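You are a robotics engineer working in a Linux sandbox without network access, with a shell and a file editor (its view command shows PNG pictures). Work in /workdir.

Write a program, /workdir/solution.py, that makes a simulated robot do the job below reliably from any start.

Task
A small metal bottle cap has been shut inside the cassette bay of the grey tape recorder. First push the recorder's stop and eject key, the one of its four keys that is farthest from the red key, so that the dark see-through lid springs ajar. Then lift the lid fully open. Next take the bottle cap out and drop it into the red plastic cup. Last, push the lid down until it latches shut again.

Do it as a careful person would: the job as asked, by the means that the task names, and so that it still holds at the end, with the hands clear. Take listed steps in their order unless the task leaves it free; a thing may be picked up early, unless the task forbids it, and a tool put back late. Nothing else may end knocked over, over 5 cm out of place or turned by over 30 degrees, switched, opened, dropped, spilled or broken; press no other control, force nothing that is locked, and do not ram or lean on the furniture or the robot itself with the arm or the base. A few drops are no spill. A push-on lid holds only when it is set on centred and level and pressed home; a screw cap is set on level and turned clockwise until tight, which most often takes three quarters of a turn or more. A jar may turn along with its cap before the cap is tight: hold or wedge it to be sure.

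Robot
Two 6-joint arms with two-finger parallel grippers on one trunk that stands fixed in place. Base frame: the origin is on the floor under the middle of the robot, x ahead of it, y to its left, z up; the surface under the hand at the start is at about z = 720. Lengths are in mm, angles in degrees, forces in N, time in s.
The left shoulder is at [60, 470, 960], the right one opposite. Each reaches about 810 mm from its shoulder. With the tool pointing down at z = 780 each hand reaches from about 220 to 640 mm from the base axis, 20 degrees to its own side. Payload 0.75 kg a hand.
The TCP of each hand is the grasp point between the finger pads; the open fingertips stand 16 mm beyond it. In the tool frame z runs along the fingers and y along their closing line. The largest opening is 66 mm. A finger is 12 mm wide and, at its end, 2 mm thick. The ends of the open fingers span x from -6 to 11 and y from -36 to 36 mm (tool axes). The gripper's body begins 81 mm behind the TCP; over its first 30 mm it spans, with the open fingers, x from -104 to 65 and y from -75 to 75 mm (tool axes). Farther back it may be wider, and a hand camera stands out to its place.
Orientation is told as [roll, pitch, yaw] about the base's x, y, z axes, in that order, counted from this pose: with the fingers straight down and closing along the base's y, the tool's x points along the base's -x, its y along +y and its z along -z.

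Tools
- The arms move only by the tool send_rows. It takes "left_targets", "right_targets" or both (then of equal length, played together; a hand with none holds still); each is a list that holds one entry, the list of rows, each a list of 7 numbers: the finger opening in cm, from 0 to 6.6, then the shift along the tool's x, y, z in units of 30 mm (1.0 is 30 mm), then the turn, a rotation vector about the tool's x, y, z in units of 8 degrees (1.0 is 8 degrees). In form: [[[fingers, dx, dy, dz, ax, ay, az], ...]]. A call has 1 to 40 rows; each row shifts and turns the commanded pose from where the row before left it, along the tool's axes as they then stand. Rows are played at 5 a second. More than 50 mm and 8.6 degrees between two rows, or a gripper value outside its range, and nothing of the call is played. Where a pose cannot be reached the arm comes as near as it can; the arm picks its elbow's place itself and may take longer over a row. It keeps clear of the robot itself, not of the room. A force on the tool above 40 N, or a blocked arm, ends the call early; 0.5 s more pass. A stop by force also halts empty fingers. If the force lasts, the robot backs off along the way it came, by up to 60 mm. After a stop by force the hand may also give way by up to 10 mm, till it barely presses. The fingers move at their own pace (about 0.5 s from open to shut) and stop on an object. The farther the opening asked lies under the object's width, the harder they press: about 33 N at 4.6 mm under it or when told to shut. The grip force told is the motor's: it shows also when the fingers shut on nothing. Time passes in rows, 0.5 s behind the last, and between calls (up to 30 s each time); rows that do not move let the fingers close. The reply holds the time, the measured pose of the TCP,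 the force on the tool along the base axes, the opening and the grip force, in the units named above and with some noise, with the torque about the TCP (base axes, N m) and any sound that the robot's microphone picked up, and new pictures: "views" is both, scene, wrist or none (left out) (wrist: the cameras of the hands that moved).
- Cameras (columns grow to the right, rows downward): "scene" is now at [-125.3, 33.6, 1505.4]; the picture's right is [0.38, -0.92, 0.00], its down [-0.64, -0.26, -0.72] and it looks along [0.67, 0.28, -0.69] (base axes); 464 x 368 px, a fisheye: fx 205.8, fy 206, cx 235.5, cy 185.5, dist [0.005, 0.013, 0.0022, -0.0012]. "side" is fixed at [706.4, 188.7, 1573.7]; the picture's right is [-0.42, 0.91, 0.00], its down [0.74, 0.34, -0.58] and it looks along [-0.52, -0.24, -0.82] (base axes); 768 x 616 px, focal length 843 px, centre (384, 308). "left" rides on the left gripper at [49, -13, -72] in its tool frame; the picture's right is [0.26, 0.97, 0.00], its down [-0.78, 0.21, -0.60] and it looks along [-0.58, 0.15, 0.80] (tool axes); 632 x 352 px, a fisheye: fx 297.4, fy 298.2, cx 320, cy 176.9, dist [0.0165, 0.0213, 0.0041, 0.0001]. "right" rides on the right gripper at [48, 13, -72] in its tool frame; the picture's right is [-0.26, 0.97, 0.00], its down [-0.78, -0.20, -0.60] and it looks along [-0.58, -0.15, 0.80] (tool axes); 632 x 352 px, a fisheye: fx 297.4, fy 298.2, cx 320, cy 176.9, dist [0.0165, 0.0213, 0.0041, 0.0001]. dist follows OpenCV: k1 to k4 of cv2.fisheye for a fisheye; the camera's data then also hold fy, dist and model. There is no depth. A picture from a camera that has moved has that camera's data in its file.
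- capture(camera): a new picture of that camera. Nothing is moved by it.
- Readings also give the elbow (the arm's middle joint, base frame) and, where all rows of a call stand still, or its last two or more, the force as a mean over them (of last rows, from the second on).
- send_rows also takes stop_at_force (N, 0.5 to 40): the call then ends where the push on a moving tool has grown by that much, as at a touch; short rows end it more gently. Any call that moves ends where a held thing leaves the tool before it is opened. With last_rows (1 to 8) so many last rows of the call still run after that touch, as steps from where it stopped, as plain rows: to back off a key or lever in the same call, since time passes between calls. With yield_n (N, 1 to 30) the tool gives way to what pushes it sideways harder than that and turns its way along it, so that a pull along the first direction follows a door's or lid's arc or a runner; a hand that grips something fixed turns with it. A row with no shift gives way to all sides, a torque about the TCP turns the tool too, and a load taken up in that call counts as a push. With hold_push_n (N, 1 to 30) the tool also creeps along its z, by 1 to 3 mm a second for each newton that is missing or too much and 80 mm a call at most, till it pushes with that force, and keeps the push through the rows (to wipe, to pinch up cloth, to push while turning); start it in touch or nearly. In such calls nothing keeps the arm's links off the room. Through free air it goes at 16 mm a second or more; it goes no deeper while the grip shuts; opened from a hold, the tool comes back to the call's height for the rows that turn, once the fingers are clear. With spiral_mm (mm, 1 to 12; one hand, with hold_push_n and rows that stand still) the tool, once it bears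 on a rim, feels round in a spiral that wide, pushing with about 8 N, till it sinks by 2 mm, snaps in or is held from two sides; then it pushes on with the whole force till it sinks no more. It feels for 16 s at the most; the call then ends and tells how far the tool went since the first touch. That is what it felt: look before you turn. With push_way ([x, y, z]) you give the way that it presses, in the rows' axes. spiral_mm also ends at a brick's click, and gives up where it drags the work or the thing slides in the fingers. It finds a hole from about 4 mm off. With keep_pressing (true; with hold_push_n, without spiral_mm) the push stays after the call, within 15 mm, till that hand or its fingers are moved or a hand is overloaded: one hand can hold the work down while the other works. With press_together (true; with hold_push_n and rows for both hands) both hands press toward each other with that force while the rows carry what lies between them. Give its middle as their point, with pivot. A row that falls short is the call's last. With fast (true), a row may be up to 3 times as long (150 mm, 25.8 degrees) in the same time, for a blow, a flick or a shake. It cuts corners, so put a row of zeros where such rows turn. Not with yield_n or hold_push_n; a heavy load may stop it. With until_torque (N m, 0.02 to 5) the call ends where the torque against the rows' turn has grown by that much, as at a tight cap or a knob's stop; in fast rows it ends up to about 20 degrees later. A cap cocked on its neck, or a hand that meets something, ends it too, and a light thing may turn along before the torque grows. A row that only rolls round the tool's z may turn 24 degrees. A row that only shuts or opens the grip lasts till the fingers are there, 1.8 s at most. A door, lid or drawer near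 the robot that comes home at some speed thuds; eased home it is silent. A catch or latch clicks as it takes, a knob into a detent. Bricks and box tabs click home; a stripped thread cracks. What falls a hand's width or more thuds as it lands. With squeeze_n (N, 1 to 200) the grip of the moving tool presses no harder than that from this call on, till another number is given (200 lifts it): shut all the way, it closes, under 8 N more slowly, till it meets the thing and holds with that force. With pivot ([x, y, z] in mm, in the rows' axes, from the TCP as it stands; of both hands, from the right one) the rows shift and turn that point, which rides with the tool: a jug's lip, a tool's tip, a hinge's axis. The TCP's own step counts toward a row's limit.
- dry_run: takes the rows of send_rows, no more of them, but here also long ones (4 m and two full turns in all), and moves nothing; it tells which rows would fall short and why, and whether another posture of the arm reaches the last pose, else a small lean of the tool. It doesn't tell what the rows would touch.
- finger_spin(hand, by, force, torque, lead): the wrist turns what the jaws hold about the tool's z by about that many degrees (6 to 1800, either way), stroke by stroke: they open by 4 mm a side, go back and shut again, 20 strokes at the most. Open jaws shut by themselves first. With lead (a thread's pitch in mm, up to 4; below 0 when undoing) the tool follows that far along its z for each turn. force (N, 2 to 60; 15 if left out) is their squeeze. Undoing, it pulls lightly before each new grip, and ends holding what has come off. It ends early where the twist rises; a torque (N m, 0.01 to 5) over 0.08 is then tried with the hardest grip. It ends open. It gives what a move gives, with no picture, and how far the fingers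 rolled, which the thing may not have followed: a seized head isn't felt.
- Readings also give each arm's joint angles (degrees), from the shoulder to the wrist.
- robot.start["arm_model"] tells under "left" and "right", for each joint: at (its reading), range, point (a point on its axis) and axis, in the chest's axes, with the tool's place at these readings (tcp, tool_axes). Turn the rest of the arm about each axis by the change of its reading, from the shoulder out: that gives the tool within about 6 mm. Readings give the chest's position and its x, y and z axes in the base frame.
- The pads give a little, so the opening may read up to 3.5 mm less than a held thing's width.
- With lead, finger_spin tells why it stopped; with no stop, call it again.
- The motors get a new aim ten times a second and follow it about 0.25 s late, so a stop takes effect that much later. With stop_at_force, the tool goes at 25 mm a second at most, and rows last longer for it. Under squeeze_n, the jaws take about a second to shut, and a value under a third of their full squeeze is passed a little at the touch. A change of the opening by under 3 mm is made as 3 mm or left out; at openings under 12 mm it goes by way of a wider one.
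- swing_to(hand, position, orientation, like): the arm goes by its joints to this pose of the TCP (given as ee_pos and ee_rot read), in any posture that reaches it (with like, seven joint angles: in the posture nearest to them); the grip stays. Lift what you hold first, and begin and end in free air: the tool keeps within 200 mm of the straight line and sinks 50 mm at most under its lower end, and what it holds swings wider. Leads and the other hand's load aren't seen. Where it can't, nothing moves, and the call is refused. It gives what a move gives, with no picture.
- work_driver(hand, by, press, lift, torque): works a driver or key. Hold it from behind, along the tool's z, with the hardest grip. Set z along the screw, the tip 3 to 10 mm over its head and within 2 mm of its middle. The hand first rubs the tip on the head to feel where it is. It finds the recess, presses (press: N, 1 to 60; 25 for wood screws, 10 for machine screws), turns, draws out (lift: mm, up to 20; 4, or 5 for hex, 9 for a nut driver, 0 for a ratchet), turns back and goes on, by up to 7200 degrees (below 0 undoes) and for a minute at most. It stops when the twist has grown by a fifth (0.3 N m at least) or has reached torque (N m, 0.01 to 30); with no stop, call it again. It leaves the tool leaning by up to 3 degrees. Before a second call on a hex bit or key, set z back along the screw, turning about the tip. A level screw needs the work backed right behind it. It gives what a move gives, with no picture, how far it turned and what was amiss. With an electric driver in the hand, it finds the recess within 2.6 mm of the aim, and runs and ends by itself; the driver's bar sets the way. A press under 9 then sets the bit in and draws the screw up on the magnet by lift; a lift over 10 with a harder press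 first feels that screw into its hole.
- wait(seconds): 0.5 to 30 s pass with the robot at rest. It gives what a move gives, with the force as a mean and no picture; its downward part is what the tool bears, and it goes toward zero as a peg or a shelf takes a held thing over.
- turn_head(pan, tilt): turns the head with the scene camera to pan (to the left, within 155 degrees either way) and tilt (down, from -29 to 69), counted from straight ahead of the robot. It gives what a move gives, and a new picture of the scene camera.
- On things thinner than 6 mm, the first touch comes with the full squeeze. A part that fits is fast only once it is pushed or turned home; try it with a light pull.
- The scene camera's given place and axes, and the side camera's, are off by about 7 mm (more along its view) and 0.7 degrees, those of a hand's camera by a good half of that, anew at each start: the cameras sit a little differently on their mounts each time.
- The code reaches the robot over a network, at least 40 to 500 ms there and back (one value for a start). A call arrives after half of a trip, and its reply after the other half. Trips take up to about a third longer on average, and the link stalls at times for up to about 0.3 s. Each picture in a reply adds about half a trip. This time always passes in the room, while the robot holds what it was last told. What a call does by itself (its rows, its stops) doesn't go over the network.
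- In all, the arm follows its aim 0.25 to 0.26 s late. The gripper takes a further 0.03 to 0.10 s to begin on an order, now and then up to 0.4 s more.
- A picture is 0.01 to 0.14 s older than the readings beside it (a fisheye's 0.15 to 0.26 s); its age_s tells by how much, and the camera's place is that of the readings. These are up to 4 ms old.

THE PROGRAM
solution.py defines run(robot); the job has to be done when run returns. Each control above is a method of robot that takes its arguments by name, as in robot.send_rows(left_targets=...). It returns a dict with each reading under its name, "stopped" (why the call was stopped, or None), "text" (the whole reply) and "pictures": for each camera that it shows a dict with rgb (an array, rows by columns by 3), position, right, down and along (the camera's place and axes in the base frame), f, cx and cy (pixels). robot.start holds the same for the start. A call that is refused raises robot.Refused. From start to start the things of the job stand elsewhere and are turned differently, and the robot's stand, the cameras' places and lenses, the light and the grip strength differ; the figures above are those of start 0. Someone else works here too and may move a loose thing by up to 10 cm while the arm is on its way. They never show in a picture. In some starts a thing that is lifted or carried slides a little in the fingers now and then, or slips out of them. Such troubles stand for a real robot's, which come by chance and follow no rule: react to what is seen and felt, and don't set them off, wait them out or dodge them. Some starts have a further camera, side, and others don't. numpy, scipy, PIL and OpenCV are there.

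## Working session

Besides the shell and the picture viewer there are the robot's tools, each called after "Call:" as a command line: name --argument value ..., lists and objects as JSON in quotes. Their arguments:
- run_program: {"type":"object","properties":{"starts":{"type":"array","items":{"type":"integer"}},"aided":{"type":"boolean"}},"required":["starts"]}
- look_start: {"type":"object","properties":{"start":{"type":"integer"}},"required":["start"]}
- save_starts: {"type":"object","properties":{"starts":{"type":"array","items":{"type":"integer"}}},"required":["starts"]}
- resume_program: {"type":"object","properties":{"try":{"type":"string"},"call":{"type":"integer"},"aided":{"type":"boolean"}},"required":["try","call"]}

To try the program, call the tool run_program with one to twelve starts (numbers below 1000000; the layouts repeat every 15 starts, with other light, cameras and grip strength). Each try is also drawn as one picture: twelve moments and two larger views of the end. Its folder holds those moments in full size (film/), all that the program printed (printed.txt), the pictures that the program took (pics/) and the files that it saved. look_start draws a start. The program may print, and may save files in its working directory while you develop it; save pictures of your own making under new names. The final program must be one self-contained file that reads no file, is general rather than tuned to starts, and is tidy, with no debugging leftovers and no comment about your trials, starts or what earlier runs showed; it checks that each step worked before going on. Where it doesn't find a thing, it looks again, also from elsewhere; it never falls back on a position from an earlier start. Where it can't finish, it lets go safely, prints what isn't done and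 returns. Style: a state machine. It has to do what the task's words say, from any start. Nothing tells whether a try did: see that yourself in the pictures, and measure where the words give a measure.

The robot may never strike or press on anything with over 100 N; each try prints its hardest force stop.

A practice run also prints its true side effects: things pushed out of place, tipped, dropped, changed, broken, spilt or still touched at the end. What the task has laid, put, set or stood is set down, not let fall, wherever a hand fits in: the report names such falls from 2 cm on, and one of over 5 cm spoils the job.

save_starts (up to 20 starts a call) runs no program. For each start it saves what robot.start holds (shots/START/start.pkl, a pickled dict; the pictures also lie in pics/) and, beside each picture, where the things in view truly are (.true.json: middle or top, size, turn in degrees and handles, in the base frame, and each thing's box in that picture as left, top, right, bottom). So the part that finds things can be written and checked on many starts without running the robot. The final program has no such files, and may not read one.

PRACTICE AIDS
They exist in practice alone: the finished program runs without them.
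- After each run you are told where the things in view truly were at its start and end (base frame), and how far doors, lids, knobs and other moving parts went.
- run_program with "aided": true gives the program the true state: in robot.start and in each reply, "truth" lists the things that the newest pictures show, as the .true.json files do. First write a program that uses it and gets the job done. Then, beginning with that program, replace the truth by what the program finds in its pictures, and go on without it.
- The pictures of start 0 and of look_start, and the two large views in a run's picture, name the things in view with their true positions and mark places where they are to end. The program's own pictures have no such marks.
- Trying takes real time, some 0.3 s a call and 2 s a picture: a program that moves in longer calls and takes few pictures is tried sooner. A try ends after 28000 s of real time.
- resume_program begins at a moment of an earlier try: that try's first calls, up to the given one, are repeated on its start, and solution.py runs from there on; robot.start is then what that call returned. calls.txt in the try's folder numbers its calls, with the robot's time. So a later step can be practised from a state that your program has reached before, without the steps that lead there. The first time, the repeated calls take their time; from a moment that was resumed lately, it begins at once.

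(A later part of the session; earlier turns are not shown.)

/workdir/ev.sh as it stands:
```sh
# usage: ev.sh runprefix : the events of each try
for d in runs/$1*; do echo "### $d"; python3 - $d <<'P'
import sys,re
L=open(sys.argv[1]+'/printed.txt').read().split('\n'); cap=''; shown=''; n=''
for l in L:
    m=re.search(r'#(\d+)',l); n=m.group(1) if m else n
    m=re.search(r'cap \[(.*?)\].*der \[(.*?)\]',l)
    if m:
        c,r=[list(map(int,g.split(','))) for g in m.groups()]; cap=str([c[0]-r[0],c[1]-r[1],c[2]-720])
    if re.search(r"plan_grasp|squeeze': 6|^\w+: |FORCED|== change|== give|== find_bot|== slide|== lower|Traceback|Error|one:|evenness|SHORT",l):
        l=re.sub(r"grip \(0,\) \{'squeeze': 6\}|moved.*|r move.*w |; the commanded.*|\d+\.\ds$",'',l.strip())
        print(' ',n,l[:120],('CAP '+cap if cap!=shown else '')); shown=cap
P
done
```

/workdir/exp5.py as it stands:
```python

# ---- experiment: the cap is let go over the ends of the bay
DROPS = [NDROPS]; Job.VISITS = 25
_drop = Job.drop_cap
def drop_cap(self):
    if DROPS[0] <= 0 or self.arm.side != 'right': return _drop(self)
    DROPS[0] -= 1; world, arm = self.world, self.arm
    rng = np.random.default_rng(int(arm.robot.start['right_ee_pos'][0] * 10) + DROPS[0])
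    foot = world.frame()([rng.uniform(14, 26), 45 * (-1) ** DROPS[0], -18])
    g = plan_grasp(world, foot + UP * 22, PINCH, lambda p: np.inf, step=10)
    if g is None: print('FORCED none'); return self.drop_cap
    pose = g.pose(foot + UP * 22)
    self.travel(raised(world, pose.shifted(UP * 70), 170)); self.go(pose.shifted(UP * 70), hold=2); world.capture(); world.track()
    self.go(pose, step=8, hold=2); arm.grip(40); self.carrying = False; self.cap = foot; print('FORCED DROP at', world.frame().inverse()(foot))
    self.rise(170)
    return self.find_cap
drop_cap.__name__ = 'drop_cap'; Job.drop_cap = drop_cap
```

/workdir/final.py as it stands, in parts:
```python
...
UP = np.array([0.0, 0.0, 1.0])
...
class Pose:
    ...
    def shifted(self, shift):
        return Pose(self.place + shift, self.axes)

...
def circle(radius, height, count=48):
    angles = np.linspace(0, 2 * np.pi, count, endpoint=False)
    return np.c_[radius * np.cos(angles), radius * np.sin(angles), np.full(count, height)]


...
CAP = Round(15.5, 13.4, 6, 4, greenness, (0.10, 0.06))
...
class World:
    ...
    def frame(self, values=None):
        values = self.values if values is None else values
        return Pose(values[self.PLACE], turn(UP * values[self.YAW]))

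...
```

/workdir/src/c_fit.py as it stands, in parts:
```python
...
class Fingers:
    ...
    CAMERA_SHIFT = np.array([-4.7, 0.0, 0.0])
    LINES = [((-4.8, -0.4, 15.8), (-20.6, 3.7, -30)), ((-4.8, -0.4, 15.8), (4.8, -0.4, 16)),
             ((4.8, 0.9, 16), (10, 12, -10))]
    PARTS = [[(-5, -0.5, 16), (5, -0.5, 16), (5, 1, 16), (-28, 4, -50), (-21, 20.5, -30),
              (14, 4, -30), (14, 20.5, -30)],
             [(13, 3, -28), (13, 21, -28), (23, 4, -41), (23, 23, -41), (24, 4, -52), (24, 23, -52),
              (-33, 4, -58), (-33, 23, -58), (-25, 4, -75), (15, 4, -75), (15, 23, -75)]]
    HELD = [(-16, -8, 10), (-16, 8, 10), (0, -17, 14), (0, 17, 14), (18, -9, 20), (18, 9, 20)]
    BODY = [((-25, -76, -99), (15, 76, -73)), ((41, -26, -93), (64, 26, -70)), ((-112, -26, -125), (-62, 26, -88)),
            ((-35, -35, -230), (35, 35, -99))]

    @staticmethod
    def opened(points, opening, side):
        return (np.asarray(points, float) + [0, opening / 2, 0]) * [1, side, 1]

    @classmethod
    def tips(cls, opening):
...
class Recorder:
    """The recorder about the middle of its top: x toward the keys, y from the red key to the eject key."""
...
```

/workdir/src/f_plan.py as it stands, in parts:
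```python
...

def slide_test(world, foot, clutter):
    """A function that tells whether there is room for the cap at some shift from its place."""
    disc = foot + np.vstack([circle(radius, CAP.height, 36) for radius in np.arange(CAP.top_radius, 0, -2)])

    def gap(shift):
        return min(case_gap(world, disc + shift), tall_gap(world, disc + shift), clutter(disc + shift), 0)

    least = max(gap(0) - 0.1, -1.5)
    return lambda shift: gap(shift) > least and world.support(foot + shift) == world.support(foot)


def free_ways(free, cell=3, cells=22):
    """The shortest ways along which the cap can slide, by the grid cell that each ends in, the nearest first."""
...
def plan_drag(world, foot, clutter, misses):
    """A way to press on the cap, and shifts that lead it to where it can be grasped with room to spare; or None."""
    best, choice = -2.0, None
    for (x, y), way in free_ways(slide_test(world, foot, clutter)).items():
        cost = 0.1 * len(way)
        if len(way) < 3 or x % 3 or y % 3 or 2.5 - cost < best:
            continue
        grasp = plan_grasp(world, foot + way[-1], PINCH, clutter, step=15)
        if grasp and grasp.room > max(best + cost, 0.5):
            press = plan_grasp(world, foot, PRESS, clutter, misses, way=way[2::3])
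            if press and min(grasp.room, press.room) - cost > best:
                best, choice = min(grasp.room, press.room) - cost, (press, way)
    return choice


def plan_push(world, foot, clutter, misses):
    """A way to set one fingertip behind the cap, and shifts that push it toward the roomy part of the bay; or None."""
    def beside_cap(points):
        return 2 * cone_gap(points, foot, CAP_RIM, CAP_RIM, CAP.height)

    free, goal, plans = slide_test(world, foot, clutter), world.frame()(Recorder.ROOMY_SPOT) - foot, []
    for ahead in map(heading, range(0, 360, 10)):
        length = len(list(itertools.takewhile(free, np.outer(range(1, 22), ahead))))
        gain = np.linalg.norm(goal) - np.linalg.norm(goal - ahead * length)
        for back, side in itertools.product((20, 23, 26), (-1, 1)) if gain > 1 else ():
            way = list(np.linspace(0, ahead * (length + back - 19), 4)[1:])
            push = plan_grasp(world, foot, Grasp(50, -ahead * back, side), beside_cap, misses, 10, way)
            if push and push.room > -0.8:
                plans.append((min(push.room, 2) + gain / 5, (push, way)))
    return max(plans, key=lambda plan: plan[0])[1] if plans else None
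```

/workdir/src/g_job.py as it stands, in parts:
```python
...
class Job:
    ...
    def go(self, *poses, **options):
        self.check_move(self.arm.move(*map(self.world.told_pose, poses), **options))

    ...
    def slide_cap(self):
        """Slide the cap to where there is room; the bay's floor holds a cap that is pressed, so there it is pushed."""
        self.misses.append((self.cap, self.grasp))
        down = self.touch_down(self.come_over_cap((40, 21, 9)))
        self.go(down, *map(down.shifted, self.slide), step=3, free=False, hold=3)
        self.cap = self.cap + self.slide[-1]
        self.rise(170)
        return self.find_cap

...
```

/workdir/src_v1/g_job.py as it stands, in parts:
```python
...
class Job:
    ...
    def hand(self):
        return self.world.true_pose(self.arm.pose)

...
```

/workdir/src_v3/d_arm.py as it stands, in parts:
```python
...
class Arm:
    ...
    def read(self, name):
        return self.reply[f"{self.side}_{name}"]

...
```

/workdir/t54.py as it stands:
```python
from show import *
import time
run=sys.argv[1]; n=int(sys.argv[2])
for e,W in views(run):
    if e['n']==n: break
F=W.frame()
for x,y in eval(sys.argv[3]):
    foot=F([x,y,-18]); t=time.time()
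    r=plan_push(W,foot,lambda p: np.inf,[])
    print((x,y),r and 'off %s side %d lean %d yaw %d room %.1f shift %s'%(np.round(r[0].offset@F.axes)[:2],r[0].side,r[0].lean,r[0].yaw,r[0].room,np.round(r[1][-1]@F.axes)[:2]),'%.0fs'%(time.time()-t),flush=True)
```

View /workdir/v/a.png

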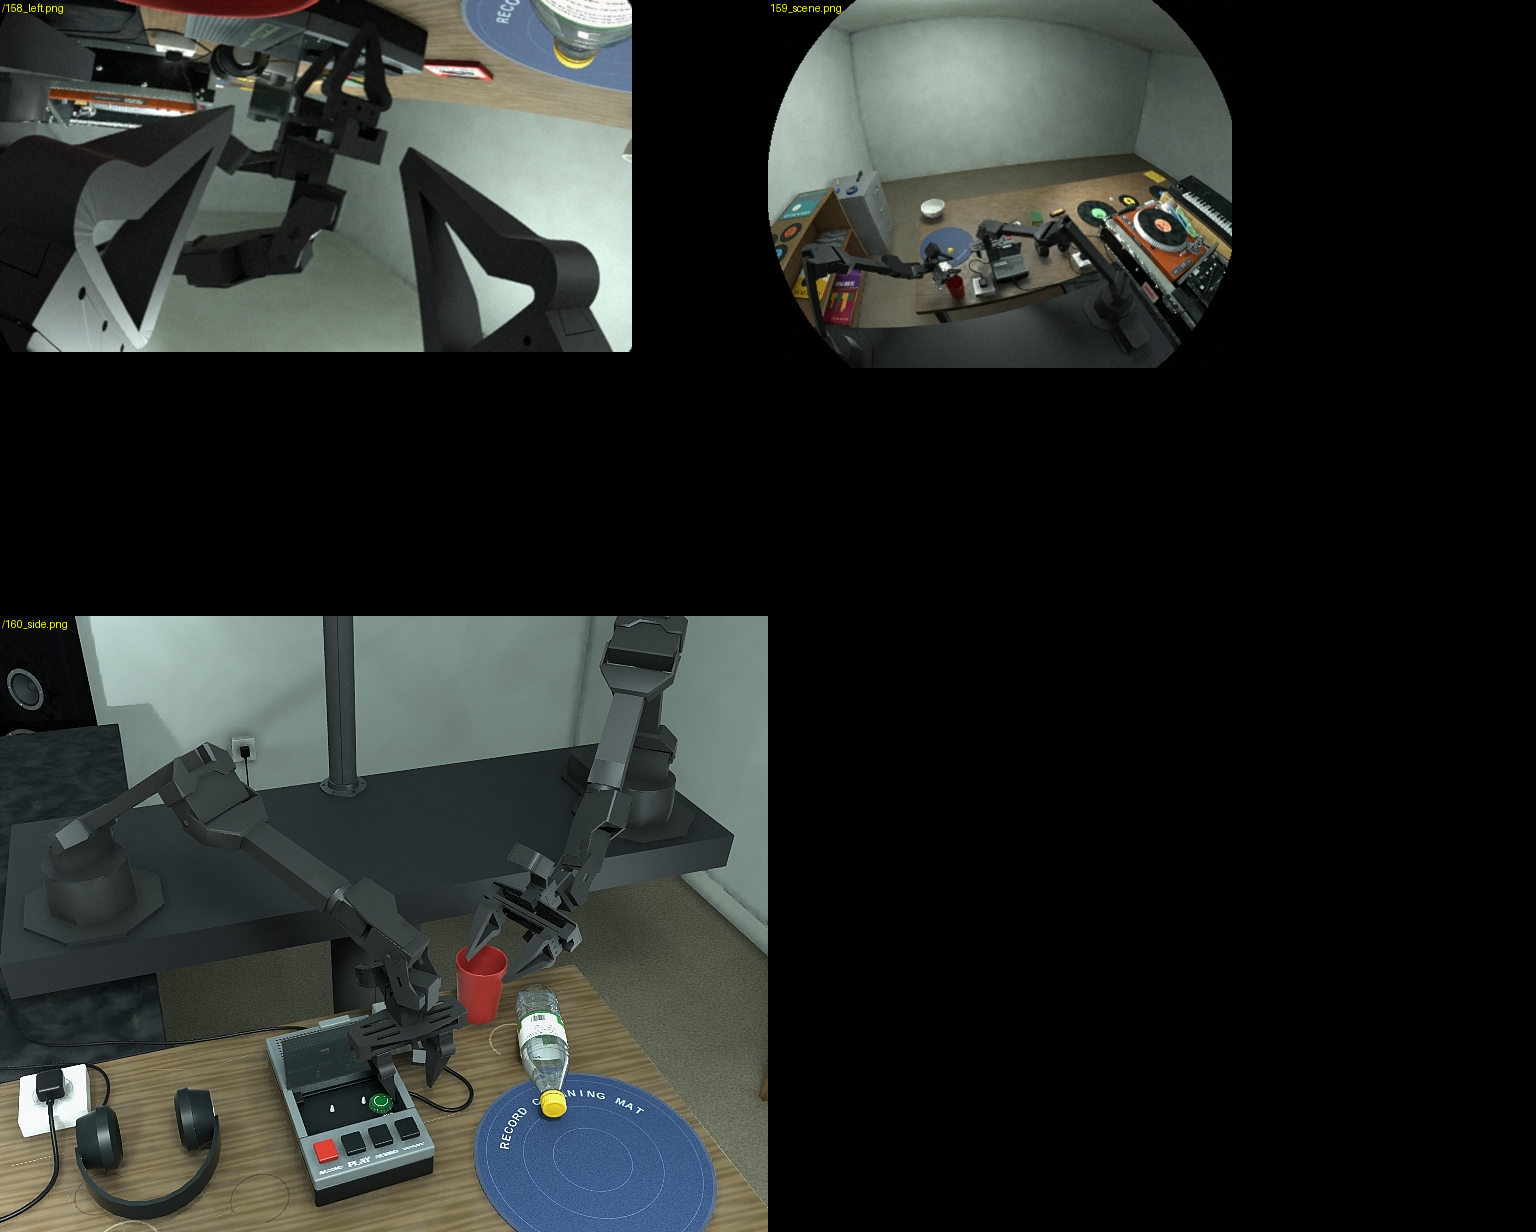

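```bash
cd /workdir && python3 - <<'P'
def edit(p,*pairs):
    s=open(p).read()
    for a,b in pairs:
        assert s.count(a)==1,(a,s.count(a)); s=s.replace(a,b)
    open(p,'w').write(s)
edit('src/c_fit.py',("((-112, -26, -125), (-62, 26, -88))","((-112, -26, -125), (-25, 26, -88))"))
edit('src/f_plan.py',("if gain > 1 else ()","if length >= 8 else ()"),
 ('''def slide_test(world, foot, clutter):
    """A function that tells whether there is room for the cap at some shift from its place."""
    disc = foot + np.vstack([circle(radius, CAP.height, 36) for radius in np.arange(CAP.top_radius, 0, -2)])''',
  '''def slide_test(world, foot, clutter, size):
    """A function that tells whether a disc of this radius has room at some shift from the cap's place."""
    disc = foot + np.vstack([circle(radius, CAP.height, 36) for radius in np.arange(size, 0, -2)])'''),
 ("free_ways(slide_test(world, foot, clutter))","free_ways(slide_test(world, foot, clutter, CAP.top_radius))"),
 ("    free, goal, plans = slide_test(world, foot, clutter), world.frame()(Recorder.ROOMY_SPOT) - foot, []\n",
  "    free = slide_test(world, foot, clutter, CAP.foot_radius - 1)\n    goal, plans = world.frame()(Recorder.ROOMY_SPOT) - foot, []\n"))
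edit('src/g_job.py',('''        self.go(down, *map(down.shifted, self.slide), step=3, free=False, hold=3)
        self.cap = self.cap + self.slide[-1]
''','''        if self.grasp.side:
            down = down.shifted(UP * (self.world.hand().place[2] - down.place[2]))
        for shift in self.slide:
            self.go(down.shifted(shift), step=3, free=False, hold=2)
            if np.linalg.norm((down.place + shift - self.world.hand().place)[:2]) > 7:
                break
        self.cap = self.cap + shift
'''))
P
grep -n "def move" -A9 src/d_arm.py | head -12
python3 t54.py 031_start134 111 "[(23,44),(15,39),(13,47),(18,47),(28,42),(5,38)]" > /tmp/a.txt & cd /workdir; python3 t54.py 031_start123 90 "[(23,44),(15,39),(13,47),(13,-47),(24,-47),(16,-39)]"; wait; cat /tmp/a.txt
```

```text
131:    def move(self, *poses, step=20.0, free=True, hold=1):
132-        """Go in straight lines, step mm to a row."""
133-        last, path = self.pose, [self.angles]
134-        for pose in poses:
135-            for part in last.way_to(pose, step, min(6.0, step / 2)):
136-                path.append(self.solve(part, path[-1]))
137-            last = pose
138-        return self.follow(path[1:], free, hold)
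139-
140-    def joint_path(self, *poses):
(23, 44) off [-17.  10.] side 1 lean 5 yaw -180 room -0.5 shift [15. -9.] 75s
(15, 39) off [ 11. -20.] side 1 lean 15 yaw 160 room 1.4 shift [-7. 13.] 80s
(13, 47) None 46s
(13, -47) off [21. -8.] side -1 lean -5 yaw 40 room 1.9 shift [-11.   4.] 61s
(24, -47) off [-18. -14.] side 1 lean 15 yaw 170 room 1.1 shift [16. 13.] 64s
(16, -39) off [-22.  -7.] side 1 lean 25 yaw 150 room 1.0 shift [24.  8.] 97s
(23, 44) off [-13.  16.] side -1 lean 5 yaw -160 room 0.3 shift [ 14. -17.] 79s
(15, 39) off [-20.   4.] side 1 lean 15 yaw -180 room -0.1 shift [22. -4.] 70s
(13, 47) off [-20.   0.] side 1 lean 15 yaw -180 room -0.6 shift [17. -0.] 58s
(18, 47) off [-15.  13.] side -1 lean 5 yaw -160 room -0.5 shift [ 17. -14.] 75s
(28, 42) off [-20.  12.] side 1 lean 15 yaw 170 room 1.6 shift [13. -8.] 62s
(5, 38) off [ -4. -23.] side 1 lean 15 yaw -180 room 3.1 shift [ 2. 12.] 67s
```

```bash
cd /workdir && sed -i 's/if length >= 8 else ()/if length >= 8 and gain > -3 else ()/' src/f_plan.py && sh build.sh dev; sed 's/NDROPS/1/' exp5.py >> solution.py; python3 -m py_compile solution.py; awk 'length>120{print FILENAME": "FNR}' final.py
```

```text
(no output)
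```

Call:
run_program --starts '[134,135,137,138,142]' --aided true

```text
start 134: the program ran to its end; ended at 344 s after 140 calls; force stops 0; side effects: none; picture: runs/033_start134/film.png
truly, at the start (base frame, mm): tape stop and eject button middle [582.0, -129.0, 777.0], slid to -0.0 (shut 0.0, open 4.0); cassette lid middle [516.0, -180.0, 775.0], turned to -0.0 degrees (shut 0.0, open 100.0); plastic cup middle [352.0, 54.0, 770.0], turned -110.0 degrees; lid middle [370.0, 170.0, 930.0], turned 90.0 degrees; water bottle middle [370.0, 170.0, 826.0], turned 90.0 degrees; recorder plug middle [360.0, -60.0, 754.0], turned 90.0 degrees; recorder cord middle [476.0, -48.0, 733.0]; tape recorder middle [490.0, -180.0, 746.0], turned 90.0 degrees; tape record button middle [582.0, -231.0, 777.0], slid to -0.0 (shut 0.0, open 4.0); tape play button middle [582.0, -197.0, 777.0], slid to -0.0 (shut 0.0, open 4.0); tape rewind button middle [582.0, -163.0, 777.0], slid to -0.0 (shut 0.0, open 4.0); headphones middle [516.0, -435.0, 758.0], turned -90.0 degrees; record cleaning mat middle [650.0, 85.0, 721.0], turned 90.0 degrees
truly, at the end (base frame, mm): tape stop and eject button middle [582.0, -128.0, 777.0], slid to -0.0 (shut 0.0, open 4.0); cassette lid middle [516.0, -180.0, 775.0], turned to -0.0 degrees (shut 0.0, open 100.0); plastic cup middle [352.0, 54.0, 770.0], turned -110.0 degrees; tape rewind button middle [582.0, -162.0, 777.0], slid to -0.0 (shut 0.0, open 4.0); tape play button middle [582.0, -196.0, 777.0], slid to -0.0 (shut 0.0, open 4.0); tape record button middle [582.0, -230.0, 777.0], slid to -0.0 (shut 0.0, open 4.0); tape recorder middle [490.0, -180.0, 746.0], turned 90.0 degrees; lid middle [370.0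, 170.0, 930.0], turned 90.0 degrees; recorder plug middle [360.0, -60.0, 754.0], turned 90.0 degrees; recorder cord middle [475.0, -47.0, 733.0]; headphones middle [516.0, -435.0, 758.0], turned -90.0 degrees; water bottle middle [370.0, 170.0, 826.0], turned 90.0 degrees; cassette middle [740.0, -160.0, 725.0], turned 81.0 degrees; cassette middle [715.0, -300.0, 725.0], turned 107.0 degrees; record cleaning mat middle [650.0, 85.0, 721.0], turned 90.0 degrees; sponge middle [730.0, -450.0, 736.0]
truly, parts that move: tape stop and eject button slides from 0 (shut) to 4 (open) mm: -0 at the start, -0 to 3.9 on the way, -0 at the end; cassette lid turns from 0 (shut) to 100 (open) degrees: -0 at the start, -0 to 100 on the way, -0 at the end; tape record button slides from 0 (shut) to 4 (open) mm: -0 at the start, -0 to -0 on the way, -0 at the end; tape play button slides from 0 (shut) to 4 (open) mm: -0 at the start, -0 to -0 on the way, -0 at the end; tape rewind button slides from 0 (shut) to 4 (open) mm: -0 at the start, -0 to -0 on the way, -0 at the end
                                                                                                                                                                                                                                                                                                                                                                                                                                                                                                                                                                                                                                                                                                                                                                                                                                                                                                                                                                                                                                                                                                                                                                                                                                                                                                                                                                       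                                                                                                                                                                                                                                                                                                                                                                                                                                                                                                                                                                                                                                                                                                                                                                                                                                                                                                                                                               
change_hands get_bearings find_recorder find_cup press_key open_lid find_cap plan_pick take_cap back_off get_bearings find_recorder find_cap plan_pick take_cap find_cap plan_pick slide_cap find_cap plan_pick take_cap drop_cap check_cup close_lid finish

start 135: the program ran to its end; ended at 333 s after 138 calls; force stops 0; side effects: none; picture: runs/033_start135/film.png
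truly, at the start (base frame, mm): tape stop and eject button middle [532.0, -79.0, 777.0], slid to -0.0 (shut 0.0, open 4.0); cassette lid middle [466.0, -130.0, 775.0], turned to -0.0 degrees (shut 0.0, open 100.0); plastic cup middle [311.0, 112.0, 770.0], turned 136.0 degrees; lid middle [320.0, 220.0, 930.0], turned 90.0 degrees; water bottle middle [320.0, 220.0, 826.0], turned 90.0 degrees; recorder plug middle [310.0, -10.0, 754.0], turned 90.0 degrees; recorder cord middle [426.0, 2.0, 733.0]; headphones middle [466.0, -385.0, 758.0], turned -90.0 degrees; tape record button middle [532.0, -181.0, 777.0], slid to -0.0 (shut 0.0, open 4.0); tape play button middle [532.0, -147.0, 777.0], slid to -0.0 (shut 0.0, open 4.0); tape recorder middle [440.0, -130.0, 746.0], turned 90.0 degrees; tape rewind button middle [532.0, -113.0, 777.0], slid to -0.0 (shut 0.0, open 4.0); flight case plug middle [310.0, -500.0, 754.0], turned 90.0 degrees; record cleaning mat middle [600.0, 135.0, 721.0], turned 90.0 degrees; cassette middle [665.0, -250.0, 725.0], turned 107.0 degrees; flight case cord middle [428.0, -567.0, 735.0]
truly, at the end (base frame, mm): tape stop and eject button middle [531.0, -81.0, 777.0], slid to -0.0 (shut 0.0, open 4.0); cassette lid middle [466.0, -132.0, 775.0], turned to -0.0 degrees (shut 0.0, open 100.0); plastic cup middle [311.0, 112.0, 770.0], turned 136.0 degrees; lid middle [320.0, 220.0, 930.0], turned 90.0 degrees; tape rewind button middle [532.0, -115.0, 777.0], slid to -0.0 (shut 0.0, open 4.0); tape play button middle [532.0, -148.0, 777.0], slid to -0.0 (shut 0.0, open 4.0); tape record button middle [533.0, -182.0, 777.0], slid to -0.0 (shut 0.0, open 4.0); tape recorder middle [440.0, -133.0, 746.0], turned 91.0 degrees; recorder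 plug middle [310.0, -10.0, 754.0], turned 90.0 degrees; recorder cord middle [425.0, 1.0, 733.0]; water bottle middle [320.0, 220.0, 826.0], turned 90.0 degrees; headphones middle [466.0, -385.0, 758.0], turned -90.0 degrees; cassette middle [690.0, -110.0, 725.0], turned 81.0 degrees; cassette middle [665.0, -250.0, 725.0], turned 107.0 degrees; record cleaning mat middle [600.0, 135.0, 721.0], turned 90.0 degrees; sponge middle [680.0, -400.0, 736.0]
truly, parts that move: tape stop and eject button slides from 0 (shut) to 4 (open) mm: -0 at the start, -0 to 4 on the way, -0 at the end; cassette lid turns from 0 (shut) to 100 (open) degrees: -0 at the start, -0 to 100 on the way, -0 at the end; tape record button slides from 0 (shut) to 4 (open) mm: -0 at the start, -0 to -0 on the way, -0 at the end; tape play button slides from 0 (shut) to 4 (open) mm: -0 at the start, -0 to -0 on the way, -0 at the end; tape rewind button slides from 0 (shut) to 4 (open) mm: -0 at the start, -0 to -0 on the way, -0 at the end
                                                                                                                                                                                                                                                                                                                                                                                                                                                                                                                                                                                                                                                                                                                                                                                                                                                                                                                                                                                                                                                                                                                                                                                                                                                                                                                                                                                                                        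                                                                                                                                                                                                                                                                                                                                                                                                                                                                                                                                                                                                                                                                                                                                                                                                                                                                                                              
change_hands get_bearings find_recorder find_cup press_key open_lid find_cap plan_pick take_cap find_cap plan_pick take_cap back_off get_bearings find_recorder find_cap plan_pick slide_cap find_cap plan_pick take_cap drop_cap check_cup close_lid finish

start 137: the program ran to its end; ended at 279 s after 121 calls; force stops 0; side effects: none; picture: runs/033_start137/film.png
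truly, at the start (base frame, mm): tape stop and eject button middle [532.0, -79.0, 777.0], slid to -0.0 (shut 0.0, open 4.0); cassette lid middle [466.0, -130.0, 775.0], turned to -0.0 degrees (shut 0.0, open 100.0); plastic cup middle [363.0, 100.0, 770.0], turned 1.0 degrees; lid middle [320.0, 220.0, 930.0], turned 90.0 degrees; water bottle middle [320.0, 220.0, 826.0], turned 90.0 degrees; recorder plug middle [310.0, -10.0, 754.0], turned 90.0 degrees; recorder cord middle [426.0, 2.0, 733.0]; tape recorder middle [440.0, -130.0, 746.0], turned 90.0 degrees; tape record button middle [532.0, -181.0, 777.0], slid to -0.0 (shut 0.0, open 4.0); tape play button middle [532.0, -147.0, 777.0], slid to -0.0 (shut 0.0, open 4.0); tape rewind button middle [532.0, -113.0, 777.0], slid to -0.0 (shut 0.0, open 4.0); headphones middle [466.0, -385.0, 758.0], turned -90.0 degrees
truly, at the end (base frame, mm): tape stop and eject button middle [536.0, -74.0, 777.0], slid to -0.0 (shut 0.0, open 4.0); cassette lid middle [470.0, -126.0, 775.0], turned to -0.0 degrees (shut 0.0, open 100.0); plastic cup middle [363.0, 100.0, 770.0], turned 1.0 degrees; lid middle [320.0, 220.0, 930.0], turned 90.0 degrees; tape rewind button middle [536.0, -108.0, 777.0], slid to -0.0 (shut 0.0, open 4.0); tape play button middle [536.0, -142.0, 777.0], slid to -0.0 (shut 0.0, open 4.0); tape record button middle [537.0, -176.0, 777.0], slid to -0.0 (shut 0.0, open 4.0); tape recorder middle [444.0, -126.0, 746.0], turned 91.0 degrees; recorder plug middle [310.0, -10.0, 754.0], turned 90.0 degrees; recorder cord middle [426.0, 5.0, 733.0]; water bottle middle [320.0, 220.0, 826.0], turned 90.0 degrees; headphones middle [466.0, -385.0, 758.0], turned -90.0 degrees; cassette middle [690.0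, -110.0, 725.0], turned 81.0 degrees; cassette middle [665.0, -250.0, 725.0], turned 107.0 degrees; record cleaning mat middle [600.0, 135.0, 721.0], turned 90.0 degrees; sponge middle [680.0, -400.0, 736.0]
truly, parts that move: tape stop and eject button slides from 0 (shut) to 4 (open) mm: -0 at the start, -0 to 4 on the way, -0 at the end; cassette lid turns from 0 (shut) to 100 (open) degrees: -0 at the start, -0 to 100 on the way, -0 at the end; tape record button slides from 0 (shut) to 4 (open) mm: -0 at the start, -0 to -0 on the way, -0 at the end; tape play button slides from 0 (shut) to 4 (open) mm: -0 at the start, -0 to -0 on the way, -0 at the end; tape rewind button slides from 0 (shut) to 4 (open) mm: -0 at the start, -0 to -0 on the way, -0 at the end
                                                                                                                                                                                                                                                                                                                                                                                                                                                                                                                                                                                                                                                                                                                                                                                                                                                                                                                                                                                                                                                                                                                                                                                                                                                                                                                                                                                                                                                                                                                                                                                                                                                                                 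                                                                                                                                                                                                                                                                                                                                                                                                                                                                                                                                                                                                                                                                                  
change_hands get_bearings find_recorder find_cup press_key open_lid find_cap plan_pick take_cap find_cap plan_pick take_cap back_off get_bearings find_recorder find_cap plan_pick take_cap drop_cap check_cup close_lid finish

start 138: the program ran to its end; ended at 240 s after 101 calls; force stops 0; side effects: none; picture: runs/033_start138/film.png
truly, at the start (base frame, mm): tape stop and eject button middle [582.0, -79.0, 777.0], slid to -0.0 (shut 0.0, open 4.0); cassette lid middle [516.0, -130.0, 775.0], turned to -0.0 degrees (shut 0.0, open 100.0); plastic cup middle [435.0, 133.0, 770.0], turned -88.0 degrees; lid middle [370.0, 220.0, 930.0], turned 90.0 degrees; water bottle middle [370.0, 220.0, 826.0], turned 90.0 degrees; recorder plug middle [360.0, -10.0, 754.0], turned 90.0 degrees; recorder cord middle [476.0, 2.0, 733.0]; headphones middle [516.0, -385.0, 758.0], turned -90.0 degrees; tape recorder middle [490.0, -130.0, 746.0], turned 90.0 degrees; tape record button middle [582.0, -181.0, 777.0], slid to -0.0 (shut 0.0, open 4.0); tape play button middle [582.0, -147.0, 777.0], slid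 to -0.0 (shut 0.0, open 4.0); tape rewind button middle [582.0, -113.0, 777.0], slid to -0.0 (shut 0.0, open 4.0); flight case plug middle [360.0, -500.0, 754.0], turned 90.0 degrees; record cleaning mat middle [650.0, 135.0, 721.0], turned 90.0 degrees
truly, at the end (base frame, mm): tape stop and eject button middle [582.0, -79.0, 777.0], slid to -0.0 (shut 0.0, open 4.0); cassette lid middle [516.0, -130.0, 775.0], turned to 0.1 degrees (shut 0.0, open 100.0); plastic cup middle [434.0, 133.0, 770.0], turned -87.0 degrees; lid middle [370.0, 220.0, 930.0], turned 90.0 degrees; tape rewind button middle [582.0, -113.0, 777.0], slid to -0.0 (shut 0.0, open 4.0); tape play button middle [582.0, -147.0, 777.0], slid to -0.0 (shut 0.0, open 4.0); tape record button middle [582.0, -181.0, 777.0], slid to -0.0 (shut 0.0, open 4.0); tape recorder middle [490.0, -130.0, 746.0], turned 90.0 degrees; recorder plug middle [360.0, -10.0, 754.0], turned 90.0 degrees; recorder cord middle [476.0, 2.0, 733.0]; water bottle middle [370.0, 220.0, 826.0], turned 90.0 degrees; headphones middle [516.0, -385.0, 758.0], turned -90.0 degrees; cassette middle [740.0, -110.0, 725.0], turned 81.0 degrees; cassette middle [715.0, -250.0, 725.0], turned 107.0 degrees; record cleaning mat middle [650.0, 135.0, 721.0], turned 90.0 degrees; sponge middle [730.0, -400.0, 736.0]
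truly, parts that move: tape stop and eject button slides from 0 (shut) to 4 (open) mm: -0 at the start, -0 to 3.9 on the way, -0 at the end; cassette lid turns from 0 (shut) to 100 (open) degrees: -0 at the start, -0 to 100 on the way, 0.1 at the end; tape record button slides from 0 (shut) to 4 (open) mm: -0 at the start, -0 to -0 on the way, -0 at the end; tape play button slides from 0 (shut) to 4 (open) mm: -0 at the start, -0 to -0 on the way, -0 at the end; tape rewind button slides from 0 (shut) to 4 (open) mm: -0 at the start, -0 to -0 on the way, -0 at the end
                                                                                                                                                                                                                                                                                                                                                                                                                                                                                                                                                                                                                                                                                                                                                                                                                                                                                                                                                                                                                                                                                                                                                                                                                                                                                                                                                                                                                                                                                                                                                                                                                                                                                                                                                                                                                                                                                               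                                                                                                                                                                                                                                                                                                                                                                                                                                                                                                
change_hands get_bearings find_recorder find_cup press_key open_lid find_cap plan_pick take_cap back_off get_bearings find_recorder find_cap plan_pick take_cap drop_cap check_cup close_lid finish

start 142: the program ran to its end; ended at 259 s after 103 calls; force stops 0; side effects: none; picture: runs/033_start142/film.png
truly, at the start (base frame, mm): tape stop and eject button middle [532.0, -129.0, 777.0], slid to -0.0 (shut 0.0, open 4.0); cassette lid middle [466.0, -180.0, 775.0], turned to -0.0 degrees (shut 0.0, open 100.0); plastic cup middle [299.0, 54.0, 770.0], turned 1.0 degrees; lid middle [320.0, 170.0, 930.0], turned 90.0 degrees; water bottle middle [320.0, 170.0, 826.0], turned 90.0 degrees; headphones middle [466.0, -435.0, 758.0], turned -90.0 degrees; recorder plug middle [310.0, -60.0, 754.0], turned 90.0 degrees; flight case plug middle [310.0, -550.0, 754.0], turned 90.0 degrees; recorder cord middle [426.0, -48.0, 733.0]; tape record button middle [532.0, -231.0, 777.0], slid to -0.0 (shut 0.0, open 4.0); tape play button middle [532.0, -197.0, 777.0], slid to -0.0 (shut 0.0, open 4.0); flight case cord middle [428.0, -617.0, 735.0]; tape recorder middle [440.0, -180.0, 746.0], turned 90.0 degrees; tape rewind button middle [532.0, -163.0, 777.0], slid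 to -0.0 (shut 0.0, open 4.0); record cleaning mat middle [600.0, 85.0, 721.0], turned 90.0 degrees; sponge middle [680.0, -450.0, 736.0]
truly, at the end (base frame, mm): tape stop and eject button middle [532.0, -129.0, 777.0], slid to -0.0 (shut 0.0, open 4.0); cassette lid middle [466.0, -180.0, 775.0], turned to -0.0 degrees (shut 0.0, open 100.0); plastic cup middle [299.0, 54.0, 770.0], turned 1.0 degrees; tape rewind button middle [532.0, -163.0, 777.0], slid to -0.0 (shut 0.0, open 4.0); tape play button middle [532.0, -197.0, 777.0], slid to -0.0 (shut 0.0, open 4.0); tape record button middle [532.0, -231.0, 777.0], slid to -0.0 (shut 0.0, open 4.0); tape recorder middle [440.0, -180.0, 746.0], turned 90.0 degrees; lid middle [320.0, 170.0, 930.0], turned 90.0 degrees; recorder plug middle [310.0, -60.0, 754.0], turned 90.0 degrees; recorder cord middle [426.0, -48.0, 733.0]; headphones middle [466.0, -435.0, 758.0], turned -90.0 degrees; water bottle middle [320.0, 170.0, 826.0], turned 90.0 degrees; cassette middle [690.0, -160.0, 725.0], turned 81.0 degrees; cassette middle [665.0, -300.0, 725.0], turned 107.0 degrees; record cleaning mat middle [600.0, 85.0, 721.0], turned 90.0 degrees; sponge middle [680.0, -450.0, 736.0]
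truly, parts that move: tape stop and eject button slides from 0 (shut) to 4 (open) mm: -0 at the start, -0 to 4 on the way, -0 at the end; cassette lid turns from 0 (shut) to 100 (open) degrees: -0 at the start, -0 to 100 on the way, -0 at the end; tape record button slides from 0 (shut) to 4 (open) mm: -0 at the start, -0 to -0 on the way, -0 at the end; tape play button slides from 0 (shut) to 4 (open) mm: -0 at the start, -0 to -0 on the way, -0 at the end; tape rewind button slides from 0 (shut) to 4 (open) mm: -0 at the start, -0 to -0 on the way, -0 at the end; first start button slides from 0 (shut) to 2 (open) mm: -0 at the start, -0 to -0 on the way, -0 at the end
                                                                                                                                                                                                                                                                                                                                                                                                                                                                                                                                                                                                                                                                                                                                                                                                                                                                                                                                                                                                                                                                                                                                                                                                                                                                                                                                                                                                                                                                                                                                                                                                                                                                                                                                                                                     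                                                                                                                                                                                                                                                                                                                                                                                                                                                                                                                                                                                                          
change_hands get_bearings find_recorder find_cup press_key open_lid find_cap plan_pick take_cap back_off get_bearings find_recorder find_cap plan_pick take_cap drop_cap check_cup close_lid finish
```

```bash
cd /workdir && sh ev.sh 033_ | grep -v "== slide" | cut -c1-140
```

```text
### runs/033_start134
   == change_hands 
  39 plan_grasp r [ 18.  -0. -18.] lid 100 (25, 135, 0.8)  CAP [18, 0, 37]
  53 #53  w 29.1 F 5.5  
  55 #55 t127 the measured one SHORT 
  55 take_cap: the cap has left the fingers 
  64 plan_grasp r [ 14.   -1.9 -18. ] lid 101 (35, 130, 2.7)  CAP [14, -2, 37]
  77 #77  w 29.1 F 4.5  
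  84 FORCED DROP at [ 22.3  45.4 -18. ] CAP [22, 49, 130]
  88 plan_grasp r [ 27.9  43.1 -18. ] lid 100 None  CAP [27, 44, 37]
  88 plan_grasp push (array([-15.3,  12.9]), 1, 5, -180, -0.3, array([10. , -8.4]))  
  107 plan_grasp r [ 35.4  31.7 -18. ] lid 100 (5, -170, 1.1)  CAP [34, 33, 37]
  120 #120  w 29.8 F 5.6  
  131 cup evenness -0.18 [370.2  48.1 717.4] CAP [-133, 239, 7]
  140 Done: the cap is in the cup and the lid is latched. 
### runs/033_start135
   == change_hands 
  39 plan_grasp r [ 18.   -0.2 -18. ] lid 100 (25, 135, 0.8)  CAP [18, 0, 37]
  52 #52  w 28.2 F 4.2  
  59 FORCED DROP at [ 23.   45.1 -18. ] CAP [24, 42, 127]
  63 plan_grasp r [ 24.7  35.2 -18. ] lid 99 (20, 140, -1.0)  CAP [24, 38, 37]
  76 #76  w 0.0 F 17.8  
  77 take_cap: the fingers missed the cap 
  87 plan_grasp r [ 24.6  33.8 -18. ] lid 99 (25, 135, -0.7)  CAP [23, 38, 37]
  87 plan_grasp push (array([-22.7,   4. ]), 1, 15, -160, 2.9, array([16.7, -3. ]))  
  104 plan_grasp r [ 36.5  33.8 -18. ] lid 100 (5, -175, -0.5)  CAP [35, 37, 37]
  117 #117  w 29.0 F 6.4  
  128 cup evenness -0.04 [317.  109.5 720.4] CAP [-127, 243, 7]
  138 Done: the cap is in the cup and the lid is latched. 
### runs/033_start137
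   == change_hands 
  39 plan_grasp r [ 17.7  -0.  -18. ] lid 101 (25, 135, 1.3)  CAP [18, 0, 37]
  53 #53  w 27.7 F 5.7  
  60 FORCED DROP at [ 14.9  45.1 -18. ] CAP [19, 41, 127]
  64 plan_grasp r [ 21.5  41.7 -18. ] lid 100 (35, 120, -1.0)  CAP [21, 41, 37]
  77 #77  w 0.0 F 9.7  
  78 take_cap: the fingers missed the cap 
  88 plan_grasp r [ 20.1  42.  -18. ] lid 100 (35, 125, -0.5)  CAP [19, 41, 37]
  101 #101  w 29.0 F 6.4  CAP [19, 42, 37]
  112 cup evenness -0.06 [363.8  93.4 719.3] CAP [-86, 221, 7]
  121 Done: the cap is in the cup and the lid is latched. 
### runs/033_start138
   == change_hands 
  39 plan_grasp r [ 18.2  -0.3 -18. ] lid 100 (30, 130, 1.1)  CAP [18, 0, 37]
  52 #52  w 29.5 F 3.8  
  55 #55 t128 the measured one SHORT 
  55 drop_cap: the cap has left the fingers 
  64 plan_grasp r [ 26.4 -17.  -18. ] lid 100 (10, 165, 4.2)  CAP [29, -19, 42]
  80 #80  w 30.6 F 4.3  
  92 cup evenness -0.15 [448.6 129.4 719.3] CAP [-48, 263, 7]
  101 Done: the cap is in the cup and the lid is latched. 
### runs/033_start142
   == change_hands 
  39 plan_grasp r [ 17.9  -0.2 -18. ] lid 100 (25, 135, 1.2)  CAP [18, 0, 37]
  58 #58  w 29.0 F 7.0  
  61 #61 t143 the measured one SHORT 
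  61 drop_cap: the cap has left the fingers 
  70 plan_grasp r [  8.1  18.4 -18. ] lid 100 (25, 170, 6.0)  CAP [9, 17, 44]
  83 #83  w 27.7 F 6.3  CAP [10, 17, 44]
  94 cup evenness -0.15 [302.8  54.3 719.1] CAP [-147, 230, 7]
  103 Done: the cap is in the cup and the lid is latched. 
```

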